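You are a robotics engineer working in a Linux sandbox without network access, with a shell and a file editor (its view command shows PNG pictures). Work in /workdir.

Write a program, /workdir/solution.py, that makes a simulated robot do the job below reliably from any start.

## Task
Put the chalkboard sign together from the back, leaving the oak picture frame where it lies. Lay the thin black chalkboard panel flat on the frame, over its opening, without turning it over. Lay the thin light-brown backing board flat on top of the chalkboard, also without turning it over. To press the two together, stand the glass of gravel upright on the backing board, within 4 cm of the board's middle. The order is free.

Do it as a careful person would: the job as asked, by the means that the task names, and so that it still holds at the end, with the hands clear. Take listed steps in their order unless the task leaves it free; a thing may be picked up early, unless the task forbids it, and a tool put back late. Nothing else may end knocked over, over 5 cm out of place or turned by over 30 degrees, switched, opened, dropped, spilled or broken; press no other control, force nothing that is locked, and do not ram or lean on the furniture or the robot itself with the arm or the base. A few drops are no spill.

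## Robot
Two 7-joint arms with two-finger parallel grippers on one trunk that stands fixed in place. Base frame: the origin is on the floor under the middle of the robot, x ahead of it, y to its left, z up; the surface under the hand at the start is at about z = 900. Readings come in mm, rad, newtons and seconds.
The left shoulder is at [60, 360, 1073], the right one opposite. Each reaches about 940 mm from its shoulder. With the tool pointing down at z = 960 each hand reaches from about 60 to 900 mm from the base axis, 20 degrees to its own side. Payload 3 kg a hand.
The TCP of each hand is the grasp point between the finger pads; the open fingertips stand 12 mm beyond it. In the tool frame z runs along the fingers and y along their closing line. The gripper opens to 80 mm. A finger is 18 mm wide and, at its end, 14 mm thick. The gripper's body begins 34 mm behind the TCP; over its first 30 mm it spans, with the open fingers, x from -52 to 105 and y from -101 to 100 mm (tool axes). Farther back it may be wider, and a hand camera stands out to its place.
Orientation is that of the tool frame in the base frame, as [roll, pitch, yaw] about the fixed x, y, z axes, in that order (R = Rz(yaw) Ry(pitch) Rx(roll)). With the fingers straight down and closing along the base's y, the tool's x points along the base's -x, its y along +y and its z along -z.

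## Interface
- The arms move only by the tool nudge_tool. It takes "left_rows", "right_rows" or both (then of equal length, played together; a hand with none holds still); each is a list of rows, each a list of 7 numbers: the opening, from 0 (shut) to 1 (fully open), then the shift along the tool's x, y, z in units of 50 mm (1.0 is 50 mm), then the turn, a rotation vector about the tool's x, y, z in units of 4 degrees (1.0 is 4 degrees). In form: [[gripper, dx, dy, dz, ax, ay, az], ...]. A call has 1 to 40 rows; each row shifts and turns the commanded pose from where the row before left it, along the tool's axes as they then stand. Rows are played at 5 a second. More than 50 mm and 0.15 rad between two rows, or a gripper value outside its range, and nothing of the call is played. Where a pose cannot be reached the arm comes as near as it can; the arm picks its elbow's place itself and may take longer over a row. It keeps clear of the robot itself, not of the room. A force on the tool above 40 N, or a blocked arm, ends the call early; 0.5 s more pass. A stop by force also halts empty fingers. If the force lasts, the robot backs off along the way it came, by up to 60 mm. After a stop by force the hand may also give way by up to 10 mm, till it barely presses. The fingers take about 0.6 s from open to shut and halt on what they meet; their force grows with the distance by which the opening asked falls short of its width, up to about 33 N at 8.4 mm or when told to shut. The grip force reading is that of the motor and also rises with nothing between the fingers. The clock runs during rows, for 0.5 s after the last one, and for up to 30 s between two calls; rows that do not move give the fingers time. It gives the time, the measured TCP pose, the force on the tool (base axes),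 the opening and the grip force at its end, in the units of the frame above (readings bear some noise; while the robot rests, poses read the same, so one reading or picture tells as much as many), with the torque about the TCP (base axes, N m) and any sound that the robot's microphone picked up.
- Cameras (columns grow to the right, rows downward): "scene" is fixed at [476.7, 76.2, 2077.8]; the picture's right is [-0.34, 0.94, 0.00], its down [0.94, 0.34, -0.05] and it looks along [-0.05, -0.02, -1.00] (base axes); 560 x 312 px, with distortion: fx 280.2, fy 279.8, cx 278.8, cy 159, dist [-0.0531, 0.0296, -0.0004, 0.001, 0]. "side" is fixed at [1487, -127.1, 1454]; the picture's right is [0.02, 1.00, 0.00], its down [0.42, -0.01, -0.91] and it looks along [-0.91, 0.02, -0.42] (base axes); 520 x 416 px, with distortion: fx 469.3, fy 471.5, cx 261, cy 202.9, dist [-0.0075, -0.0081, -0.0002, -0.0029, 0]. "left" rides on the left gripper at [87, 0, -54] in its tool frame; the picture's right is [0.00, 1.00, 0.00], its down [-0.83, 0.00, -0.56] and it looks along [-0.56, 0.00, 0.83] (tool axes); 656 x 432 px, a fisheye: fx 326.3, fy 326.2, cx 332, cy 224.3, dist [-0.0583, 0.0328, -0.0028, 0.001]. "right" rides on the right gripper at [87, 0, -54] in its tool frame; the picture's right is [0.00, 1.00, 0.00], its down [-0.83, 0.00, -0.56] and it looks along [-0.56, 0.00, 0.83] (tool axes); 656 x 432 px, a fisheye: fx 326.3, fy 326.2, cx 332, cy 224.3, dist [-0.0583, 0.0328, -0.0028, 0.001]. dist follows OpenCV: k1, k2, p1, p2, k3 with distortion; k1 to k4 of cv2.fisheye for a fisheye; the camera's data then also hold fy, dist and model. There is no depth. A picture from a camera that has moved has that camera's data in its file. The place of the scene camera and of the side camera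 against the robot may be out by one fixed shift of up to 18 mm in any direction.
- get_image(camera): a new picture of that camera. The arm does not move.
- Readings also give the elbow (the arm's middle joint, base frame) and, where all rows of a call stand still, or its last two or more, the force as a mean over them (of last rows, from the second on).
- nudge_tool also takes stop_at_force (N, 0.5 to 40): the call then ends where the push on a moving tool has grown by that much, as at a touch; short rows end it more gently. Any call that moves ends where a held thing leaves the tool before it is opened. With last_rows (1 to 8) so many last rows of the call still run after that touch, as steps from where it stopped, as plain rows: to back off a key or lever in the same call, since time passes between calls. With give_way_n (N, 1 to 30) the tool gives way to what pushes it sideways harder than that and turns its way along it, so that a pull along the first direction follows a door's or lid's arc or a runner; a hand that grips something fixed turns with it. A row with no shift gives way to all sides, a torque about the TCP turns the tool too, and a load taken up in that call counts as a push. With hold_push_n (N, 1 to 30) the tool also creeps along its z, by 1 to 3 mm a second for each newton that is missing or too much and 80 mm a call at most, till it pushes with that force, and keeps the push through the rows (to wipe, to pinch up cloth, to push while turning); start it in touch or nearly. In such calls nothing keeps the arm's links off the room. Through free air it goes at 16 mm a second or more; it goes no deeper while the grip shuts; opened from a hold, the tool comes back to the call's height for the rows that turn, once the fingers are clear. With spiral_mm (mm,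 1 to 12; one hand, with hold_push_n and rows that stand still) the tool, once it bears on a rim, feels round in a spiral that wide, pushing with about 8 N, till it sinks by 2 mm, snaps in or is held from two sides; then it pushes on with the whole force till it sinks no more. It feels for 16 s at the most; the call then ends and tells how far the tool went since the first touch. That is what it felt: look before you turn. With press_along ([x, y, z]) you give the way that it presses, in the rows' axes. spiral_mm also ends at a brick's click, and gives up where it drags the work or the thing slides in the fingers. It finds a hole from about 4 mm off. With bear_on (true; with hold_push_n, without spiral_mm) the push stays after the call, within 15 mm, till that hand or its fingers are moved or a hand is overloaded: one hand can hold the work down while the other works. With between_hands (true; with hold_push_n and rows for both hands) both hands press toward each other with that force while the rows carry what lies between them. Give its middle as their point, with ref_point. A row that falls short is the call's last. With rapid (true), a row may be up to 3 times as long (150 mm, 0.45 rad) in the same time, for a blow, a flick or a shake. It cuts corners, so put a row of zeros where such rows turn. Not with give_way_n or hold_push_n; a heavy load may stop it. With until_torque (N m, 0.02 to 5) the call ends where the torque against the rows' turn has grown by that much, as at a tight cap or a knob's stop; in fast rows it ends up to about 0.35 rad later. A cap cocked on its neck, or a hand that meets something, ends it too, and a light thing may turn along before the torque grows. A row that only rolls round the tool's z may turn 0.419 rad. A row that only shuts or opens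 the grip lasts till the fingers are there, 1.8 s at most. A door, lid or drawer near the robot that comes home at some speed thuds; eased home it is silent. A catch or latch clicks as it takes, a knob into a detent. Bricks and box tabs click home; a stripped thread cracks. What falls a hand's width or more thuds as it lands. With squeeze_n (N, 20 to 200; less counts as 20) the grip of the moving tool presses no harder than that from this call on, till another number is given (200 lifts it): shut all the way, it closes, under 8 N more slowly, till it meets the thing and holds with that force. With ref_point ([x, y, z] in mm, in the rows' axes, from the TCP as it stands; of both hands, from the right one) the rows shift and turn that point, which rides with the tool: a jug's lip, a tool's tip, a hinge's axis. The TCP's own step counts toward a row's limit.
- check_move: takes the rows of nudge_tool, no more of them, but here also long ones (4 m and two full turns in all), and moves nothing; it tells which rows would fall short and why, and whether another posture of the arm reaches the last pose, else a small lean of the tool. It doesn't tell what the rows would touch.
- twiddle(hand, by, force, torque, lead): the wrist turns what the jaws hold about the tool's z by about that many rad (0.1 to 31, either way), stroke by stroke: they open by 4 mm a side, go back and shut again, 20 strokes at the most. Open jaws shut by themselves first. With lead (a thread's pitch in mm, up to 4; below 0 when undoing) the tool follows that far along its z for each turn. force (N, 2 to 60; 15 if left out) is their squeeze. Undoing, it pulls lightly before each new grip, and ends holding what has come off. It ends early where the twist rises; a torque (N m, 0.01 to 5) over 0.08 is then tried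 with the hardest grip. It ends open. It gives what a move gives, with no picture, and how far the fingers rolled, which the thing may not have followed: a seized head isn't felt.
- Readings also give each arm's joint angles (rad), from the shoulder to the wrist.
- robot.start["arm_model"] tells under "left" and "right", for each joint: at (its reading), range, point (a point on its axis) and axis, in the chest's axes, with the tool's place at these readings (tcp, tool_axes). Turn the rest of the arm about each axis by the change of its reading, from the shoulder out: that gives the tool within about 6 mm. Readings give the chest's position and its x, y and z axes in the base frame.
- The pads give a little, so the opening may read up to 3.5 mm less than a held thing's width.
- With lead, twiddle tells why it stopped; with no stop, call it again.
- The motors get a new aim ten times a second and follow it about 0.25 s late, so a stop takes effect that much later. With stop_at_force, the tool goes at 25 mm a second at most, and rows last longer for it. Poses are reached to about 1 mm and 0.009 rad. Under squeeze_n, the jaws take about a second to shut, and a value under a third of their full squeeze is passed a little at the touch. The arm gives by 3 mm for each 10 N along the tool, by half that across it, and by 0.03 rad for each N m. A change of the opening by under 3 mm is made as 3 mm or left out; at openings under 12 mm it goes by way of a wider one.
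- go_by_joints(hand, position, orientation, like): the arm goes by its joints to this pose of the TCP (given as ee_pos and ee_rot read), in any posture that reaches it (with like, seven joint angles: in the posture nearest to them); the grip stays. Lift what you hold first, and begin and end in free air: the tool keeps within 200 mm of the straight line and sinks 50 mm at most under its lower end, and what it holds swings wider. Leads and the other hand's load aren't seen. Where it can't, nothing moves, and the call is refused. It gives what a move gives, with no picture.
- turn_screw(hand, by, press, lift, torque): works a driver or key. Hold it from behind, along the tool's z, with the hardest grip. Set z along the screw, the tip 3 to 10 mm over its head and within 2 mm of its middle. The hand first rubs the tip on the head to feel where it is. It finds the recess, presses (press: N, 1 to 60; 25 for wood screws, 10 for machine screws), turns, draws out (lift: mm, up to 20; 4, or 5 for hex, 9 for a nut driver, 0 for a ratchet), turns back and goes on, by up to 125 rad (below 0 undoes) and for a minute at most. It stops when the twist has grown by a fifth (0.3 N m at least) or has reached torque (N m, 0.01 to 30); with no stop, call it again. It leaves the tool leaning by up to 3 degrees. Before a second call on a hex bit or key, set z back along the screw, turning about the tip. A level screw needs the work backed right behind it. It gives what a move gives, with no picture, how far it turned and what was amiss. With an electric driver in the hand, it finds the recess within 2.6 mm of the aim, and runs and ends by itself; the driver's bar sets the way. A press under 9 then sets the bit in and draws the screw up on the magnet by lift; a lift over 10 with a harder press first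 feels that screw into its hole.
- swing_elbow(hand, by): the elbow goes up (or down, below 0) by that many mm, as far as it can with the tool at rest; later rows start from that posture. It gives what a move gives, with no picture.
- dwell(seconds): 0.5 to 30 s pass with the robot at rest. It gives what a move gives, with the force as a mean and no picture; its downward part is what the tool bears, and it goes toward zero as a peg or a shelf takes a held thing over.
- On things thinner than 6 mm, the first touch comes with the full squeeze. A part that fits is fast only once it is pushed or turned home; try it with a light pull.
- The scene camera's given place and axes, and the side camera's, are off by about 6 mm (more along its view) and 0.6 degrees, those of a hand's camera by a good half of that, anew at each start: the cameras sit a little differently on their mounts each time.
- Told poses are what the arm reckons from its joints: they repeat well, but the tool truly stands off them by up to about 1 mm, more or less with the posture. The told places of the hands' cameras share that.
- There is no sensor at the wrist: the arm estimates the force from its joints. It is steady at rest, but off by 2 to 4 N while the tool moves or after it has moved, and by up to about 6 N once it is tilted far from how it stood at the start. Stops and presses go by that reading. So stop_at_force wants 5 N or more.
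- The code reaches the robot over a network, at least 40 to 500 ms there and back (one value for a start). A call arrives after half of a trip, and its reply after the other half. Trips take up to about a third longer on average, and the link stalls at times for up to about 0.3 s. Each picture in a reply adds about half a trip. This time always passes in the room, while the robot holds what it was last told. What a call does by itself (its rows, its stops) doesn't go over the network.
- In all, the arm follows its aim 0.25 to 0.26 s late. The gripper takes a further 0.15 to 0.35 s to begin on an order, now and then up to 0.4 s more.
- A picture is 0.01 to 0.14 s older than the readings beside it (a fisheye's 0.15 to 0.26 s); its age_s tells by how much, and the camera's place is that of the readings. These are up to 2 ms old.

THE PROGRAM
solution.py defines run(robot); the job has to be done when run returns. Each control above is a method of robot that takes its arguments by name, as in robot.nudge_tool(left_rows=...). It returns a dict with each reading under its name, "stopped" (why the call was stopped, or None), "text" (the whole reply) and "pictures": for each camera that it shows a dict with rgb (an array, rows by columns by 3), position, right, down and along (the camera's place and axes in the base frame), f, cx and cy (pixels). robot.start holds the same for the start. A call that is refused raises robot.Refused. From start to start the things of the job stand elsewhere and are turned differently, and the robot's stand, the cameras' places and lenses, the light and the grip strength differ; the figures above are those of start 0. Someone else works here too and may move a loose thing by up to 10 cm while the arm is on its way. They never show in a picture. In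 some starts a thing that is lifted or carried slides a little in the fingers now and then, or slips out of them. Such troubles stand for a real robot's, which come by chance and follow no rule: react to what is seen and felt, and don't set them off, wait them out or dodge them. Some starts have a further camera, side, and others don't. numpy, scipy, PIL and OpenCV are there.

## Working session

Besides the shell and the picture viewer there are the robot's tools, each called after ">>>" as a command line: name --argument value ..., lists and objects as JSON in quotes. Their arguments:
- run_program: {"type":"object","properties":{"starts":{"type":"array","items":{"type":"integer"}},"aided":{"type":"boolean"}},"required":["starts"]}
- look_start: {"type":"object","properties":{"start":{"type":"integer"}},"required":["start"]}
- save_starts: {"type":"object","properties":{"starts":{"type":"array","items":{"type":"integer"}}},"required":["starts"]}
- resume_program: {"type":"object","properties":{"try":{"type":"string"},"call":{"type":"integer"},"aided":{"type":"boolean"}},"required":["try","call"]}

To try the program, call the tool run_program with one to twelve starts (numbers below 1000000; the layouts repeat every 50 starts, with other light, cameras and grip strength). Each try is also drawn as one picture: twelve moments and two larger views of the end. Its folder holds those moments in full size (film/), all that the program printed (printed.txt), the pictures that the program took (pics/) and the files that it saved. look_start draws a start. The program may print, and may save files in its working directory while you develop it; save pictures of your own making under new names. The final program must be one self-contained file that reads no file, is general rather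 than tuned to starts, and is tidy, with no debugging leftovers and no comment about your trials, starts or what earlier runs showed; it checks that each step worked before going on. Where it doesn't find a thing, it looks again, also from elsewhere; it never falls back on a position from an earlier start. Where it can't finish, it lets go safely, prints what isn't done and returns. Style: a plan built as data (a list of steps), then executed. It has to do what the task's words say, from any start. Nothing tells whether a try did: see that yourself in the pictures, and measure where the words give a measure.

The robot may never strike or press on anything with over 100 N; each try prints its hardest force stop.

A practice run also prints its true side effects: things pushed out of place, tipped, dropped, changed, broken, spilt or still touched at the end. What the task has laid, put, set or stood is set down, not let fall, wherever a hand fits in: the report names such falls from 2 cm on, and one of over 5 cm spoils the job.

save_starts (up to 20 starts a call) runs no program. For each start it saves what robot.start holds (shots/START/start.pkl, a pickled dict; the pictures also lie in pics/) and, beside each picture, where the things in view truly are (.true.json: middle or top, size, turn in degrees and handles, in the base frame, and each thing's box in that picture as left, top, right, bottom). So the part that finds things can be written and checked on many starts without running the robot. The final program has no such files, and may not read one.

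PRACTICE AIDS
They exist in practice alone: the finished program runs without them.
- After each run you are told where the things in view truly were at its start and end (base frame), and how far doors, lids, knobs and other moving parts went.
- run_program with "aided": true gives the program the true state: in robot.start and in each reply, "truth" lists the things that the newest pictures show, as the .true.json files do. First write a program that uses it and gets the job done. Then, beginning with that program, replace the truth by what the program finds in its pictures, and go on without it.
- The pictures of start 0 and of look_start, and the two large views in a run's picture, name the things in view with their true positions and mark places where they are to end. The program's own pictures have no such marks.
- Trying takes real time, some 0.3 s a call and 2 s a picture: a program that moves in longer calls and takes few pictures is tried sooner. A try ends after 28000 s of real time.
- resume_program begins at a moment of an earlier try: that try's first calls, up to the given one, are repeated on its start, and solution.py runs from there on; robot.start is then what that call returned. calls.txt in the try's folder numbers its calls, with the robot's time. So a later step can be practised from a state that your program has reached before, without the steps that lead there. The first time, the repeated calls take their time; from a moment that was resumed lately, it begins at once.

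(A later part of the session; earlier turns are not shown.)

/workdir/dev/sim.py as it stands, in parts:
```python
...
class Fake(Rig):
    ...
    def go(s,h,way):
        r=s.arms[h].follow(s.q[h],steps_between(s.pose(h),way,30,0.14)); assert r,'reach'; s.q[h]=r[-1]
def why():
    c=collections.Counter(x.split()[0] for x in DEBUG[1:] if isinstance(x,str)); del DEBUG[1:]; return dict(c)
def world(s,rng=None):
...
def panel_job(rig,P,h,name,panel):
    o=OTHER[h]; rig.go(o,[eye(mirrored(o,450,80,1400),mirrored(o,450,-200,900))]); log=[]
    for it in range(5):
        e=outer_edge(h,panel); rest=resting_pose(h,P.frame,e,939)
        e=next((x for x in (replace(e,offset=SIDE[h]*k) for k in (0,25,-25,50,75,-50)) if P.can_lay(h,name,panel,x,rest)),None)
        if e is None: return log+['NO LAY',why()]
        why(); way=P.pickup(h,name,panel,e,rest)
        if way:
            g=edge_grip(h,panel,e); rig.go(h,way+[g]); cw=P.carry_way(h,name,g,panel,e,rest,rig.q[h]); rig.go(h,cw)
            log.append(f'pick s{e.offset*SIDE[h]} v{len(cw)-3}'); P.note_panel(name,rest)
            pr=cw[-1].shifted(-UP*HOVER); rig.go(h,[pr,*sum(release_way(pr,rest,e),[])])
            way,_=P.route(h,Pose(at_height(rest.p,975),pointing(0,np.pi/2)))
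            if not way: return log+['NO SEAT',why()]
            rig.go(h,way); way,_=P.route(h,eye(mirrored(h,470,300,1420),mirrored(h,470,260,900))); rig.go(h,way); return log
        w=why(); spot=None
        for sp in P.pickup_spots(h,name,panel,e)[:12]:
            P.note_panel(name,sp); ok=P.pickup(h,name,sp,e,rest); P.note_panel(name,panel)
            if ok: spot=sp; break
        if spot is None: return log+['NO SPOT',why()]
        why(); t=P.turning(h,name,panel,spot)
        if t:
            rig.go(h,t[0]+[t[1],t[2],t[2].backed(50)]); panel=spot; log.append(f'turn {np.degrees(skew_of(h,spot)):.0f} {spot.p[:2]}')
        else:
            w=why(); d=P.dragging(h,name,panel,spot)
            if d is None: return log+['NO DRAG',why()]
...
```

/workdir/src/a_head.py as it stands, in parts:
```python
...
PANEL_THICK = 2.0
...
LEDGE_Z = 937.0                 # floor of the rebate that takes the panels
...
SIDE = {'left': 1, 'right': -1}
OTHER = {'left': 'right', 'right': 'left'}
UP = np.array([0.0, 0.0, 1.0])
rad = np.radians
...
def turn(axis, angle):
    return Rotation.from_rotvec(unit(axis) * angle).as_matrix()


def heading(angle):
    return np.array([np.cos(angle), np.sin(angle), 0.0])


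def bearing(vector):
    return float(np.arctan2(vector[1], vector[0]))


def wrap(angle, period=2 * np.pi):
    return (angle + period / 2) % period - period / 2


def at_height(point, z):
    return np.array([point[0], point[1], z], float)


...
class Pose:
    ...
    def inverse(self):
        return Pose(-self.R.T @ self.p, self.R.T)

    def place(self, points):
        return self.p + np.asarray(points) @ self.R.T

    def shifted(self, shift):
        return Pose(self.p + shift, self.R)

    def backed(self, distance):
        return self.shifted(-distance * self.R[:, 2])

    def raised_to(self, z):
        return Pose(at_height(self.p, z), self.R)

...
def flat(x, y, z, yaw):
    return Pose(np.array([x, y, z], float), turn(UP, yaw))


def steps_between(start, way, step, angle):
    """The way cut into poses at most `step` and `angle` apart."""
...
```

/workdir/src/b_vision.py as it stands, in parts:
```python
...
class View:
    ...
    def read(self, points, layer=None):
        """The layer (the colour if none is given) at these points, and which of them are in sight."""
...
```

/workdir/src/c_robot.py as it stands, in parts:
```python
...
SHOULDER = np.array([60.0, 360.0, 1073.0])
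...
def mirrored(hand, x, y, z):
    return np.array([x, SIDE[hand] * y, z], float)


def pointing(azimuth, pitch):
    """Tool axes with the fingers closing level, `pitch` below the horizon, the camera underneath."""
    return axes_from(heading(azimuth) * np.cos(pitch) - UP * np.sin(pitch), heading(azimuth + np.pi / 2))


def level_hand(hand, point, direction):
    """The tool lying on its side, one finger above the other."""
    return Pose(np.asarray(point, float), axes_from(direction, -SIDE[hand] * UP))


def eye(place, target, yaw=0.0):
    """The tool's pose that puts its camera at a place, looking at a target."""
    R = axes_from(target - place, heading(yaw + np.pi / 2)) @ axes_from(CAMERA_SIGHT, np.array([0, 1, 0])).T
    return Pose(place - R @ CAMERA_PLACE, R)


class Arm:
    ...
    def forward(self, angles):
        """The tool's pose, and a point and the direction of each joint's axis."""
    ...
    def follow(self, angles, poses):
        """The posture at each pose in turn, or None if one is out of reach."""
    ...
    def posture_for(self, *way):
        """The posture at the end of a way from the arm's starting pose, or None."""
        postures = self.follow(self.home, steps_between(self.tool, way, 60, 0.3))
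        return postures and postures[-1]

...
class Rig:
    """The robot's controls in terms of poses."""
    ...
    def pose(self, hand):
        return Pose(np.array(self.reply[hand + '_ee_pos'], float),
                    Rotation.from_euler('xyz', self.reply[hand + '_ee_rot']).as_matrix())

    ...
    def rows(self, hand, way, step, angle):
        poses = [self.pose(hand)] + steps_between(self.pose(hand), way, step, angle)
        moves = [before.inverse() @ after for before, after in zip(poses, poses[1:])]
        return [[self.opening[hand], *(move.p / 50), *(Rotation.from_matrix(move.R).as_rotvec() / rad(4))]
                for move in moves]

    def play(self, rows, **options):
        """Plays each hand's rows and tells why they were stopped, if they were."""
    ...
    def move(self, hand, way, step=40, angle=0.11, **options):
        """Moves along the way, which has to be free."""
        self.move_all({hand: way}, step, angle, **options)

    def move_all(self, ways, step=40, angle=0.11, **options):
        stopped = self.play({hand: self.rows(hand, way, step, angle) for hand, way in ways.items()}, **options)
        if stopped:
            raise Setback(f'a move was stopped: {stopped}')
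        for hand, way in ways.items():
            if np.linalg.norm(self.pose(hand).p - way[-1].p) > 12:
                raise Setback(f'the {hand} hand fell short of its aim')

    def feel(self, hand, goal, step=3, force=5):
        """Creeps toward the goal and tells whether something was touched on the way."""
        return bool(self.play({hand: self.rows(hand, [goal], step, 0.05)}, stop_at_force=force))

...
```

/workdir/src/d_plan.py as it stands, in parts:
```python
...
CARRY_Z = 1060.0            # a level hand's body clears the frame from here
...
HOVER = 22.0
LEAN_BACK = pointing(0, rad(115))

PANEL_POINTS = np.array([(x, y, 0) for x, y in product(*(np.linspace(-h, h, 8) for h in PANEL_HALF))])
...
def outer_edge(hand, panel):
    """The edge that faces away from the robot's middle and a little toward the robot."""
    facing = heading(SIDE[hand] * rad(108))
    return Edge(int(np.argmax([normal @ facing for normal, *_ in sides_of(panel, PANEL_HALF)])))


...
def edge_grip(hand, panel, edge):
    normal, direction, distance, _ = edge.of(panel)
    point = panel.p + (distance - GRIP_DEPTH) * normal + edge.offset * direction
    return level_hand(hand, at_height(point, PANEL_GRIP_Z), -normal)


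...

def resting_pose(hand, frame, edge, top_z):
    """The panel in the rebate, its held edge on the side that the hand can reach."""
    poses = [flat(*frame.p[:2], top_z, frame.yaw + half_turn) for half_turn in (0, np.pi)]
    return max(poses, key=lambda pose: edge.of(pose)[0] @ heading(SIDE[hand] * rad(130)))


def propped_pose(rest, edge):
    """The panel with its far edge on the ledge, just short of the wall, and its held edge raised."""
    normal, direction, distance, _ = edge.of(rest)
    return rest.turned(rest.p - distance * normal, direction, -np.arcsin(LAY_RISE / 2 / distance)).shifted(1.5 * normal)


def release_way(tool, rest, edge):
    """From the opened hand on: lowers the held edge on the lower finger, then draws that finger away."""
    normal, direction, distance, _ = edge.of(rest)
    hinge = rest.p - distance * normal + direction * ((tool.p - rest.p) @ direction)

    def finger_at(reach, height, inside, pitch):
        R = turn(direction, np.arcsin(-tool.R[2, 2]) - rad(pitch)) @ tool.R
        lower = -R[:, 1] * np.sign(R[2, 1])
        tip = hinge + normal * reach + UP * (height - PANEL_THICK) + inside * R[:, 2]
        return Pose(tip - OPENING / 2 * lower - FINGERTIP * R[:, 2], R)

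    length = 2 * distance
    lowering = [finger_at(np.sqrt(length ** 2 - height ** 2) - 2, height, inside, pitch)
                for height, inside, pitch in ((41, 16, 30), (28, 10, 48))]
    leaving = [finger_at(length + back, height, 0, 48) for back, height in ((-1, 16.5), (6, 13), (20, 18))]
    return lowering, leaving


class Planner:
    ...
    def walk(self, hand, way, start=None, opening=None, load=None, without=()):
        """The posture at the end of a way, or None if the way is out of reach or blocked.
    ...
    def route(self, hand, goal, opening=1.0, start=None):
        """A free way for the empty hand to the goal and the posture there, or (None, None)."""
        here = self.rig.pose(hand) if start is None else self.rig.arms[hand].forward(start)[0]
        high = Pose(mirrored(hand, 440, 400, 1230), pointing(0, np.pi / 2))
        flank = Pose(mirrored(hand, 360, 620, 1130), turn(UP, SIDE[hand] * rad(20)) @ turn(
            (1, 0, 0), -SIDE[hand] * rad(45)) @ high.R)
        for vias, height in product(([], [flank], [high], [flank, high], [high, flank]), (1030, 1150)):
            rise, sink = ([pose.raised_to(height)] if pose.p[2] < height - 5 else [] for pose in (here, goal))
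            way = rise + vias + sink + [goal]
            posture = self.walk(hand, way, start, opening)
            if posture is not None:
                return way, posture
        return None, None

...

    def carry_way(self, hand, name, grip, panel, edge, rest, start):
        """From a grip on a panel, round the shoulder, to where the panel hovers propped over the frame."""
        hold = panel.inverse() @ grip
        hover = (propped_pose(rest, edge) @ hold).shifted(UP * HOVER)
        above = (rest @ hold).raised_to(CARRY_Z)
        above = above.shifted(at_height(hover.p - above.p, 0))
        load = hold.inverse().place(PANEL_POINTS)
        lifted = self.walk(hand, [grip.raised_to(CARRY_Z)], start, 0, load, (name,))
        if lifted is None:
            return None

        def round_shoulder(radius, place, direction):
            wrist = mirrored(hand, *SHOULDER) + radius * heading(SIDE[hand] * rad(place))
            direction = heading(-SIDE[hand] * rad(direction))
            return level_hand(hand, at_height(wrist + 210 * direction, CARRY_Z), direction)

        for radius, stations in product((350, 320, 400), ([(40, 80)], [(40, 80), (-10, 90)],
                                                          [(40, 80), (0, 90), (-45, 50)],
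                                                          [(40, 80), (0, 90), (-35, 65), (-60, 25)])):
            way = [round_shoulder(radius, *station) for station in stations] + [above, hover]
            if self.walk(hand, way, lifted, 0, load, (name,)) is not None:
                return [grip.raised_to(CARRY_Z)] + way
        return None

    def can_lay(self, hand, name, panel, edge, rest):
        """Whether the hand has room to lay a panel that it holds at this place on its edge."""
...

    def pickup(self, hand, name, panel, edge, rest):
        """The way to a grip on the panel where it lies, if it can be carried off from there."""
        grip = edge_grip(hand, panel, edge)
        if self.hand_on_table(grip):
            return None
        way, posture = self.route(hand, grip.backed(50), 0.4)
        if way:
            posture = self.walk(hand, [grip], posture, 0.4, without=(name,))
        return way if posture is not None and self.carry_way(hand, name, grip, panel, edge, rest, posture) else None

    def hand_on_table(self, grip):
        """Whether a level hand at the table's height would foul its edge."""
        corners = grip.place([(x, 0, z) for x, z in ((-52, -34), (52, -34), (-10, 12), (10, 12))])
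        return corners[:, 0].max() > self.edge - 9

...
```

```bash
cd /workdir; python3 - <<'E'
s=open('src/d_plan.py').read()
a=s.index("    def carry_way("); b=s.index("    def pickup(")
s=s[:a]+'''    def carry_way(self, hand, name, hold, edge, rest, start):
        """From a lifted panel round the shoulder to where it hovers, propped, over the frame.

        `hold` is the tool's pose on the panel. There is no way unless the panel can be laid at its end.
        """
        propped = propped_pose(rest, edge) @ hold
        above = Pose(at_height(propped.p, CARRY_Z), (rest @ hold).R)
        load = hold.inverse().place(PANEL_POINTS)
        for radius, stations in product((350, 320, 400), CARRY_STATIONS):
            way = [round_shoulder(hand, radius, *station) for station in stations] + [above, propped.shifted(UP * HOVER)]
            posture = self.walk(hand, way, start, 0, load, (name,))
            if posture is not None:
                laying = [propped, *release_way(propped, rest, edge)]
                return way if self.walk(hand, laying, posture, without=(name, 'chalkboard')) is not None else None
        return None

    def edge_to_take(self, hand, name, panel):
        """The outer edge, gripped as near to its middle as leaves the hand room to lay the panel."""
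        start = self.rig.arms[hand].posture_for(flank_pose(hand), round_shoulder(hand, 400, 80, 58))
        for offset in (0, 25, -25, 50, 75, -50, 95):
            edge = replace(outer_edge(hand, panel), offset=SIDE[hand] * offset)
            hold = panel.inverse() @ edge_grip(hand, panel, edge)
            if self.carry_way(hand, name, hold, edge, resting_pose(hand, self.frame, edge, name), start):
                return edge
        return None

'''+s[b:]
a=s.index("    def pickup("); b=s.index("    def hand_on_table(")
s=s[:a]+'''    def pickup(self, hand, name, panel, edge):
        """The way to just before a grip on the panel, if it can be lifted and carried off from there."""
        grip = edge_grip(hand, panel, edge)
        if self.hand_on_table(grip):
            return None
        way, posture = self.route(hand, grip.backed(50), 0.4)
        if way:
            posture = self.walk(hand, [grip, grip.raised_to(CARRY_Z)], posture, 0.4, without=(name,))
        rest = resting_pose(hand, self.frame, edge, name)
        return way if posture is not None and self.carry_way(hand, name, panel.inverse() @ grip, edge, rest, posture) \\
            else None

'''+s[b:]
s=s.replace('''def resting_pose(hand, frame, edge, top_z):
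    """The panel in the rebate, its held edge on the side that the hand can reach."""
    poses = [flat(*frame.p[:2], top_z, frame.yaw + half_turn) for half_turn in (0, np.pi)]''','''def flank_pose(hand):
    """Halfway between pointing down over the table and lying level beside it."""
    lean = turn(UP, SIDE[hand] * rad(20)) @ turn((1, 0, 0), -SIDE[hand] * rad(45))
    return Pose(mirrored(hand, 360, 620, 1130), lean @ STRAIGHT_DOWN)


def round_shoulder(hand, radius, place, direction):
    """A level hand with its wrist on a circle round the shoulder; degrees outward from ahead, and inward."""
    wrist = mirrored(hand, *SHOULDER) + radius * heading(SIDE[hand] * rad(place))
    direction = heading(-SIDE[hand] * rad(direction))
    return level_hand(hand, at_height(wrist + 210 * direction, CARRY_Z), direction)


def resting_pose(hand, frame, edge, name):
    """The panel in the rebate, its held edge on the side that the hand can reach."""
    poses = [flat(*frame.p[:2], RESTING_Z[name], frame.yaw + half_turn) for half_turn in (0, np.pi)]''')
s=s.replace('''        high = Pose(mirrored(hand, 440, 400, 1230), pointing(0, np.pi / 2))
        flank = Pose(mirrored(hand, 360, 620, 1130), turn(UP, SIDE[hand] * rad(20)) @ turn(
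            (1, 0, 0), -SIDE[hand] * rad(45)) @ high.R)
''','''        high, flank = Pose(mirrored(hand, 440, 400, 1230), STRAIGHT_DOWN), flank_pose(hand)
''')
s=s.replace("LEAN_BACK = pointing(0, rad(115))\n","""RESTING_Z = {'chalkboard': LEDGE_Z + PANEL_THICK, 'backing board': LEDGE_Z + 2 * PANEL_THICK}
STRAIGHT_DOWN = pointing(0, np.pi / 2)
LEAN_BACK = pointing(0, rad(115))
CARRY_STATIONS = ([(40, 80)], [(40, 80), (-10, 90)], [(40, 80), (0, 90), (-45, 50)],
                  [(40, 80), (0, 90), (-35, 65), (-60, 25)], [(40, 80), (0, 100), (-35, 85)])
""")
s=s.replace("    return lowering, leaving\n","    return lowering + leaving\n")
open('src/d_plan.py','w').write(s)
s=open('dev/sim.py').read()
s=s.replace("""        e=outer_edge(h,panel); rest=resting_pose(h,P.frame,e,939)
        e=next((x for x in (replace(e,offset=SIDE[h]*k) for k in (0,25,-25,50,75,-50)) if P.can_lay(h,name,panel,x,rest)),None)
        if e is None: return log+['NO LAY',why()]
""","""        e=P.edge_to_take(h,name,panel)
        if e is None: return log+['NO LAY',why()]
        rest=resting_pose(h,P.frame,e,name)
""").replace(",e,rest)\n        if way",",e)\n        if way").replace("P.pickup(h,name,sp,e,rest)","P.pickup(h,name,sp,e)")
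s=s.replace("rig.go(h,way+[g]); cw=P.carry_way(h,name,g,panel,e,rest,rig.q[h])","rig.go(h,way+[g,g.raised_to(CARRY_Z)]); cw=P.carry_way(h,name,panel.inverse()@g,e,rest,rig.q[h])").replace("len(cw)-3","len(cw)-2")
s=s.replace("*sum(release_way(pr,rest,e),[])])","*release_way(pr,rest,e)]); rig.go(o,[eye(mirrored(o,470,300,1420),mirrored(o,470,260,900))])")
s=s.replace("way,_=P.route(h,Pose(at_height(rest.p,975),pointing(0,np.pi/2)))","way,_=P.route(h,eye(np.array([min(rest.p[0],500),rest.p[1]+SIDE[h]*60,1390]),rest.p))\n            if not way: return log+['NO LOOK',why()]\n            rig.go(h,way); way,_=P.route(h,Pose(at_height(rest.p,975),pointing(0,np.pi/2)))")
open('dev/sim.py','w').write(s)
E
(timeout 560 python3 dev/sim.py $(seq 0 14) > /tmp/a.txt 2>&1 &  timeout 560 python3 dev/sim.py $(seq 15 29) > /tmp/b.txt 2>&1; wait); cat /tmp/a.txt /tmp/b.txt | sed 's/\. / /g;s/\.\]/]/g;s/swing 0 flip 0//'
```

```text
0 NO LAY {'reach': 105} || drag [-28 -30] -14 turn 34 [ 406 -460] pick s0 v1 || left pitch 80  2 2 0
1 drag [-65  30] 14 turn 34 [356 457] pick s0 v1 || drag [-28 -60] -14 turn 34 [ 356 -490] pick s0 v1 || right pitch 55  2 2 0
2 drag [-28  30] 14 turn 34 [406 520] pick s0 v1 || drag [-28 -30] -14 turn 34 [ 406 -410] pick s0 v1 NO LOOK {'reach': 10} || left pitch 55 swing 65 flip 0 2 2 7
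3 drag [-28  30] 14 turn 34 [406 470] pick s0 v1 || drag [-28 -30] -14 turn 34 [ 406 -460] pick s0 v1 || left pitch 65  2 2 0
4 drag [-28  30] 14 turn 34 [306 470] pick s0 v1 || drag [-28 -30] -14 turn 34 [ 306 -460] pick s0 v1 || left pitch 80  2 2 0
5 drag [-28  45] 14 turn 40 [306 485] pick s-25 v1 || drag [-28 -30] -14 turn 34 [ 306 -460] pick s0 v1 || right pitch 80  2 2 0
6 NO LAY {'reach': 105} || drag [-28 -30] -14 turn 34 [ 306 -460] pick s0 v1 || right pitch 80  2 2 0
7 drag [-28  30] 14 turn 34 [456 470] pick s0 v1 || drag [-28 -60] -14 turn 34 [ 456 -490] pick s0 v1 || right pitch 65  2 2 0
8 NO LAY {'reach': 105} || drag [-28 -45] -14 turn 34 [ 356 -475] pick s0 v1 || left pitch 80 swing 20 flip 0 2 2 0
9 drag [-28  30] 14 turn 34 [406 470] pick s0 v1 || drag [-28 -30] -14 turn 34 [ 406 -460] pick s0 v1 || right pitch 65  2 2 0
10 drag [-28  30] 14 turn 34 [356 507] pick s0 v1 || drag [-28 -30] -14 turn 34 [ 356 -460] pick s0 v1 || left pitch 65  2 2 0
11 drag [-80  30] 13 turn 34 [356 460] pick s0 v1 || drag [-28 -30] -14 turn 34 [ 356 -460] pick s0 v1 || right pitch 55  2 2 0
12 drag [-28  30] 14 turn 34 [356 470] pick s0 v1 || drag [-28 -30] -14 turn 34 [ 356 -460] pick s0 v1 || right pitch 80  2 2 0
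13 drag [-28  30] 14 turn 34 [356 470] pick s0 v1 || drag [-28 -45] -14 turn 34 [ 356 -475] pick s0 v1 || right pitch 45  2 2 0
14 drag [-68  30] 12 turn 34 [306 422] pick s0 v1 || drag [-28 -30] -14 turn 34 [ 306 -510] pick s0 v1 || right pitch 65  2 2 0
15 NO LAY {'reach': 105} || NO LAY {'reach': 105} || left pitch 65  2 2 0
16 NO LAY {'reach': 105} || NO LAY {'reach': 105} || left pitch 55  2 2 0
17 drag [-44  15] 12 drag [0 0] 0 drag [0 0] 0 drag [0 0] 0 drag [0 0] 0 LOOP {'clutter': 4, 'reach': 1} || drag [-28 -30] -14 turn 34 [ 406 -510] pick s0 v1 || right pitch 80 swing -0 flip 0 2 3 0
18 drag [-34  30] 8 turn 34 [306 491] pick s0 v1 || drag [-28 -30] -14 turn 34 [ 306 -460] pick s0 v1 || left pitch 80  2 2 0
19 drag [-28  30] 14 turn 34 [406 420] pick s0 v1 NO LOOK {'reach': 10} || drag [-28 -30] -14 turn 34 [ 406 -510] pick s0 v1 || right pitch 80  2 2 0
20 NO LAY {'reach': 105} || NO LAY {'reach': 105} || right pitch 65  2 2 0
21 NO LAY {'reach': 105} || NO LAY {'reach': 105} || left pitch 55  2 2 0
22 drag [-28  30] 14 turn 34 [356 470] pick s0 v1 || drag [-28 -30] -14 turn 34 [ 356 -460] pick s0 v1 || left pitch 80  2 2 0
23 NO LAY {'reach': 105} || NO LAY {'reach': 105} || right pitch 80  2 2 0
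24 drag [-28  30] 14 turn 34 [306 420] pick s0 v1 || drag [-36 -30] -14 turn 34 [ 306 -522] pick s0 v1 || right pitch 80  2 2 0
25 drag [-42  30] 4 turn 34 [456 476] pick s0 v1 || drag [-28 -30] -14 turn 34 [ 456 -460] pick s0 v1 || left pitch 65  2 2 0
26 NO LAY {'reach': 105} || NO LAY {'reach': 105} || right pitch 55  2 2 0
27 drag [-28  30] 14 turn 34 [306 520] pick s0 v1 || drag [-28 -45] -14 turn 34 [ 306 -425] pick s0 v1 || left pitch 65  2 2 0
28 drag [-28  30] 14 turn 34 [356 470] pick s0 v1 || drag [-28 -30] -14 turn 34 [ 356 -460] pick s0 v1 || right pitch 80  2 2 0
29 NO LAY {'gun': 63, 'reach': 42} || drag [-28 -30] -14 turn 34 [ 356 -460] pick s0 v1 || right pitch 65  2 2 0
```

```bash
cd /workdir; cat > dev/tr.py <<'E'
import sys; sys.path.insert(0,'dev'); from sim import *
np.set_printoptions(precision=2)
rig,P,panels=world(16); h='left'; A=rig.arms[h]
q=A.posture_for(flank_pose(h), round_shoulder(h, 400, 80, 58)); print(q)
panel=panels['chalkboard']; e=outer_edge(h,panel); rest=resting_pose(h,P.frame,e,'chalkboard'); hold=panel.inverse()@edge_grip(h,panel,e)
pr=propped_pose(rest,e)@hold; above=Pose(at_height(pr.p,CARRY_Z),(rest@hold).R); print(above.p,above.R[:,2])
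for p in [round_shoulder(h,350,*s) for s in CARRY_STATIONS[3]]+[above,pr]+release_way(pr,rest,e):
    for x in steps_between(A.forward(q)[0],[p],100,0.3):
        r=A.follow(q,steps_between(A.forward(q)[0],[x],30,0.14))
        if r is None: print('fail',x.p); sys.exit()
        q=r[-1]; print(x.p.round(),x.R[:,2],q,A.forward(q)[1][3].round())
E
python3 dev/tr.py
```

```text
[-0.02 -0.32 -1.44  2.55  0.68  1.88 -0.93]
[ 394.6   -64.62 1060.  ] [0.96 0.29 0.  ]
[ 282.  510. 1060.] [ 0.42 -0.91 -0.  ] [-0.06 -0.38 -1.2   2.67  0.72  1.8  -0.9 ] [ -36.  431. 1377.]
[ 323.  444. 1060.] [ 0.3  -0.95 -0.  ] [ 0.03 -0.41 -1.06  2.74  0.82  1.72 -0.89] [ -26.  435. 1379.]
[ 365.  378. 1060.] [ 0.17 -0.98  0.  ] [ 0.2  -0.35 -0.95  2.74  0.97  1.67 -0.91] [  10.  439. 1386.]
[ 380.  302. 1060.] [ 0.12 -0.99 -0.  ] [ 0.3  -0.39 -0.81  2.81  1.12  1.56 -0.91] [  12.  438. 1387.]
[ 395.  226. 1060.] [ 0.06 -1.   -0.  ] [ 0.45 -0.36 -0.69  2.81  1.32  1.47 -0.93] [  37.  429. 1391.]
[ 410.  150. 1060.] [ 0. -1.  0.] [ 0.6  -0.26 -0.58  2.75  1.52  1.43 -0.96] [  73.  406. 1396.]
[ 423.   59. 1060.] [ 0.22 -0.98 -0.  ] [ 0.77 -0.26 -0.39  2.75  2.04  1.16 -1.07] [  76.  388. 1398.]
[ 435.  -31. 1060.] [ 0.42 -0.91 -0.  ] [ 0.91 -0.14 -0.22  2.61  2.59  0.97 -1.27] [  97.  342. 1397.]
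fail [ 432.08  -31.33 1060.  ]
```

```bash
cd /workdir; cat > dev/e8.py <<'E'
DEBUG=[]
def run(robot):
    rig=Rig(robot); np.set_printoptions(precision=1,suppress=True)
    rig.move_all({h:[rig.pose(h).raised_to(1260),eye(mirrored(h,470,300,1420),mirrored(h,470,260,900))] for h in SIDE})
    for h,name in (('left','chalkboard panel'),('right','backing board')):
        def T():
            for c in (OTHER[h],'scene',h):
                for t in robot.get_image(camera=c)['truth']:
                    if t['name']==name: return flat(*t['centre'][:2],902,rad(t['yaw']))
        rig.move(h,[Pose(mirrored(h,440,400,1230),STRAIGHT_DOWN)])
        p=T()
        tests=[(10,2,-50,None,0),(10,2,50,6,0),(6,3,-50,6,0),(10,3,60,6,0),(10,1,-20,6,0),(10,1,20,6,0)] if h=='left' else [(10,2,50,4,0),(10,2,-50,10,0),(10,2,50,6,50),(10,3,-40,6,50),(10,0,0,6,30)]
        for k,(r,n,tw,F,off) in enumerate(tests):
            tw=rad(tw); shift=mirrored(h,0,45 if k==0 else 0,0)
            if n==0: shift=np.array([-40.,0,0])
            R0=turn(UP,-tw/2+bearing(p.p-mirrored(h,*SHOULDER)))@pointing(0,rad(110))
            top=Pose(at_height(p.p+(off,0,0),945),R0)
            rig.move(h,[top]); rig.feel(h,top.raised_to(900),4); z=rig.pose(h).p[2]
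            s0=rig.pose(h).shifted(UP*(-2.5 if F is None else 0)); N=max(8,n*10)
            way=[s0]+[Pose(s0.p+shift*u+r*(heading(2*np.pi*n*u)-(1,0,0)),turn(UP,tw*u)@s0.R) for u in np.arange(1,N+1)/N]
            o={} if F is None else dict(hold_push_n=F,press_along=(s0.R.T@-UP).tolist())
            st=rig.play({h:rig.rows(h,way,20,0.13)},**o); f=rig.reply[h+'_contact_force']; z1=rig.pose(h).p[2]
            rig.move(h,[rig.pose(h).raised_to(945)]); q=T()
            print(h,(r,n,round(np.degrees(tw)),F,off),'z %.1f %.1f'%(z,z1),f,'moved',(q.p-p.p)[:2],'asked',shift[:2],'turned %.0f'%np.degrees(wrap(q.yaw-p.yaw)),st); p=q
        rig.move(h,[Pose(mirrored(h,440,400,1230),STRAIGHT_DOWN),eye(mirrored(h,470,300,1420),mirrored(h,470,260,900))])
E
cat src/a_head.py src/b_vision.py src/c_robot.py src/d_plan.py dev/e8.py > solution.py; python3 -c "import solution"
```

```text
(no output)
```

>>> run_program --starts '[3]' --aided true

```text
start 3: the program ran to its end; ended at 134 s after 62 calls; force stops 0; side effects: none; picture: runs/010_start3/film.png
truly, at the start (base frame, mm): chalkboard panel middle [470.0, 410.0, 901.0], turned 0.0 degrees; oak picture frame middle [530.0, 0.0, 921.0], turned 0.0 degrees; backing board middle [470.0, -400.0, 901.0], turned 180.0 degrees; glass of gravel middle [861.0, 16.0, 950.0], turned -26.0 degrees; cordless glue gun middle [793.0, 292.0, 1025.0], turned -14.0 degrees; glue gun trigger middle [771.0, 298.0, 1038.0], slid to -0.0 (shut 0.0, open 14.0); battery pack middle [746.0, 304.0, 923.0], turned -14.0 degrees; cotton rag middle [667.0, -472.0, 907.0], its own corners [[623.0, -385.0, 907.0], [632.0, -588.0, 909.0], [744.0, -560.0, 901.0], [693.0, -358.0, 901.0]], 44% lying open
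truly, at the end (base frame, mm): chalkboard panel middle [502.0, 455.0, 901.0], turned 2.0 degrees; oak picture frame middle [530.0, 0.0, 921.0], turned 0.0 degrees; backing board middle [472.0, -443.0, 901.0], turned 162.0 degrees; glass of gravel middle [861.0, 16.0, 950.0], turned -26.0 degrees; cordless glue gun middle [793.0, 292.0, 1025.0], turned -14.0 degrees; glue gun trigger middle [771.0, 298.0, 1038.0], slid to -0.0 (shut 0.0, open 14.0)
truly, parts that move: glue gun trigger slides from 0 (shut) to 14 (open) mm: -0 at the start, -0 to -0 on the way, -0 at the end
left (10, 2, -50, None, 0) z 917.1 916.8 [1.3, -5.0, 7.2] moved [ 5. 40.] asked [ 0. 45.] turned -14 None
left (10, 2, 50, 6, 0) z 917.1 917.1 [0.0, -2.8, 2.8] moved [13.  7.] asked [0. 0.] turned 9 None
left (6, 3, -50, 6, 0) z 917.1 917.1 [-1.5, -3.1, 7.0] moved [ 4. -3.] asked [0. 0.] turned -7 None
left (10, 3, 60, 6, 0) z 917.1 917.0 [-0.5, -2.9, 7.2] moved [7. 3.] asked [0. 0.] turned 14 None
left (10, 1, -20, 6, 0) z 917.1 916.9 [0.6, -2.5, 8.2] moved [ 1. -2.] asked [0. 0.] turned -6 None
left (10, 1, 20, 6, 0) z 916.9 916.8 [-1.3, -3.8, 6.2] moved [2. 0.] asked [0. 0.] turned 6 None
right (10, 2, 50, 4, 0) z 916.5 916.4 [0.2, -1.9, 3.9] moved [ 12. -46.] asked [  0. -45.] turned 18 None
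right (10, 2, -50, 10, 0) z 916.6 916.4 [-0.5, -4.1, 8.4] moved [ 3. -6.] asked [0. 0.] turned -23 None
right (10, 2, 50, 6, 50) z 916.4 916.5 [-2.1, -1.0, 6.1] moved [ 22. -11.] asked [0. 0.] turned 10 None
right (10, 3, -40, 6, 50) z 916.7 916.5 [-1.0, -3.9, 5.0] moved [ 3. 20.] asked [0. 0.] turned -23 None
right (10, 0, 0, 6, 30) z 916.7 916.4 [4.8, -0.1, 6.1] moved [-38.   0.] asked [-40.   0.] turned 0 None
```

```bash
cd /workdir; ls; ls src dev runs; wc -l src/*; cat src/a_head.py
```

```text
dev
mont.py
pics
runs
shots
solution.py
src
start0
summ.py
summ2.py
v
dev:
ball.py
base.py
cam.py
e1.py
e2.py
e3.py
e4.py
e5.py
e6.py
e7.py
e8.py
ikcmp.py
kin.py
prof.py
sim.py
study1.py
study2.py
tf.py
tg.py
tr.py
tv.py

runs:
003_start0
004_start4
005_start4
006_start4
007_start4
008_start0
008_start1
008_start15
008_start16
008_start20
008_start21
008_start23
008_start26
008_start29
008_start5
008_start6
008_start8
009_start0
009_start16
009_start20
009_start23
009_start26
009_start29
009_start6
009_start8
010_start3

src:
a_head.py
b_vision.py
c_robot.py
d_plan.py
  150 src/a_head.py
  259 src/b_vision.py
  160 src/c_robot.py
  306 src/d_plan.py
  875 total
"""Puts a chalkboard sign together: chalkboard into the frame, backing board on it, glass on top.

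Each panel is slid over the table's near edge with the fingertips, turned so that a level hand can
take it by its faces, carried over, lowered far edge first and nudged home in the frame's rebate.
Lengths are in mm and angles in radians, in the robot's base frame.
"""
from dataclasses import dataclass, replace
from itertools import product

import cv2
import numpy as np
from scipy.ndimage import gaussian_filter1d, map_coordinates
from scipy.optimize import least_squares
from scipy.spatial import cKDTree
from scipy.spatial.distance import cdist
from scipy.spatial.transform import Rotation

TABLE_Z = 900.0
PANEL_HALF = (124.5, 167.0)
PANEL_THICK = 2.0
FRAME_HALF = (159.5, 202.0)
FRAME_SHOULDER_Z = 921.0        # top of the frame's outer wall
LEDGE_Z = 937.0                 # floor of the rebate that takes the panels
FRAME_TOP_Z = 942.0
GLASS_RADIUS = 36.5
GLASS_HEIGHT = 100.0
GLUE_GUN_HEIGHT = 216.0
FINGERTIP = 12.0                # from the TCP to the fingertips
OPENING = 80.0

SIDE = {'left': 1, 'right': -1}
OTHER = {'left': 'right', 'right': 'left'}
UP = np.array([0.0, 0.0, 1.0])
rad = np.radians


class Setback(Exception):
    """A step did not work out; the text tells what was seen or felt."""


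# ---------------------------------------------------------------- geometry

def unit(vector):
    return np.asarray(vector, float) / np.linalg.norm(vector)


def turn(axis, angle):
    return Rotation.from_rotvec(unit(axis) * angle).as_matrix()


def heading(angle):
    return np.array([np.cos(angle), np.sin(angle), 0.0])


def bearing(vector):
    return float(np.arctan2(vector[1], vector[0]))


def wrap(angle, period=2 * np.pi):
    return (angle + period / 2) % period - period / 2


def at_height(point, z):
    return np.array([point[0], point[1], z], float)


def axes_from(z, y):
    z = unit(z)
    y = unit(y - z * np.dot(y, z))
    return np.column_stack([np.cross(y, z), y, z])


@dataclass
class Pose:
    p: np.ndarray
    R: np.ndarray

    def __matmul__(self, other):
        return Pose(self.p + self.R @ other.p, self.R @ other.R)

    def inverse(self):
        return Pose(-self.R.T @ self.p, self.R.T)

    def place(self, points):
        return self.p + np.asarray(points) @ self.R.T

    def shifted(self, shift):
        return Pose(self.p + shift, self.R)

    def backed(self, distance):
        return self.shifted(-distance * self.R[:, 2])

    def raised_to(self, z):
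        return Pose(at_height(self.p, z), self.R)

    def turned(self, point, axis, angle):
        R = turn(axis, angle)
        return Pose(point + R @ (self.p - point), R @ self.R)

    @property
    def yaw(self):
        return bearing(self.R[:, 0])


def flat(x, y, z, yaw):
    return Pose(np.array([x, y, z], float), turn(UP, yaw))


def steps_between(start, way, step, angle):
    """The way cut into poses at most `step` and `angle` apart."""
    poses = []
    for goal in way:
        spin = Rotation.from_matrix(start.R.T @ goal.R).as_rotvec()
        count = int(max(np.linalg.norm(goal.p - start.p) / step, np.linalg.norm(spin) / angle)) + 1
        shares = np.arange(1, count + 1) / count
        turns = Rotation.from_rotvec(np.outer(shares, spin)).as_matrix()
        poses += [Pose(start.p + s * (goal.p - start.p), start.R @ R) for s, R in zip(shares, turns)]
        start = goal
    return poses


def sides_of(pose, half):
    """Outward normal, direction, distance from the middle and half length of a rectangle's sides."""
    x, y = pose.R[:, 0], pose.R[:, 1]
    return [(x, y, half[0], half[1]), (y, -x, half[1], half[0]),
            (-x, -y, half[0], half[1]), (-y, x, half[1], half[0])]


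@dataclass
class Block:
    """An upright box that reaches down to the floor; `top` is the middle of its top."""
    top: Pose
    half: tuple
    margin: float = 0.0

    def distance(self, points):
        local = (points - self.top.p) @ self.top.R
        over = np.concatenate([np.abs(local[..., :2]) - self.half, local[..., 2:]], -1)
        return np.linalg.norm(over.clip(0), axis=-1) + over.max(-1).clip(None, 0) - self.margin


class Cloud:
    """A thing known only by points on it."""

    def __init__(self, points, margin):
        self.tree, self.margin = cKDTree(points), margin

    def distance(self, points):
        return self.tree.query(points, distance_upper_bound=150)[0].clip(0, 150) - self.margin
```

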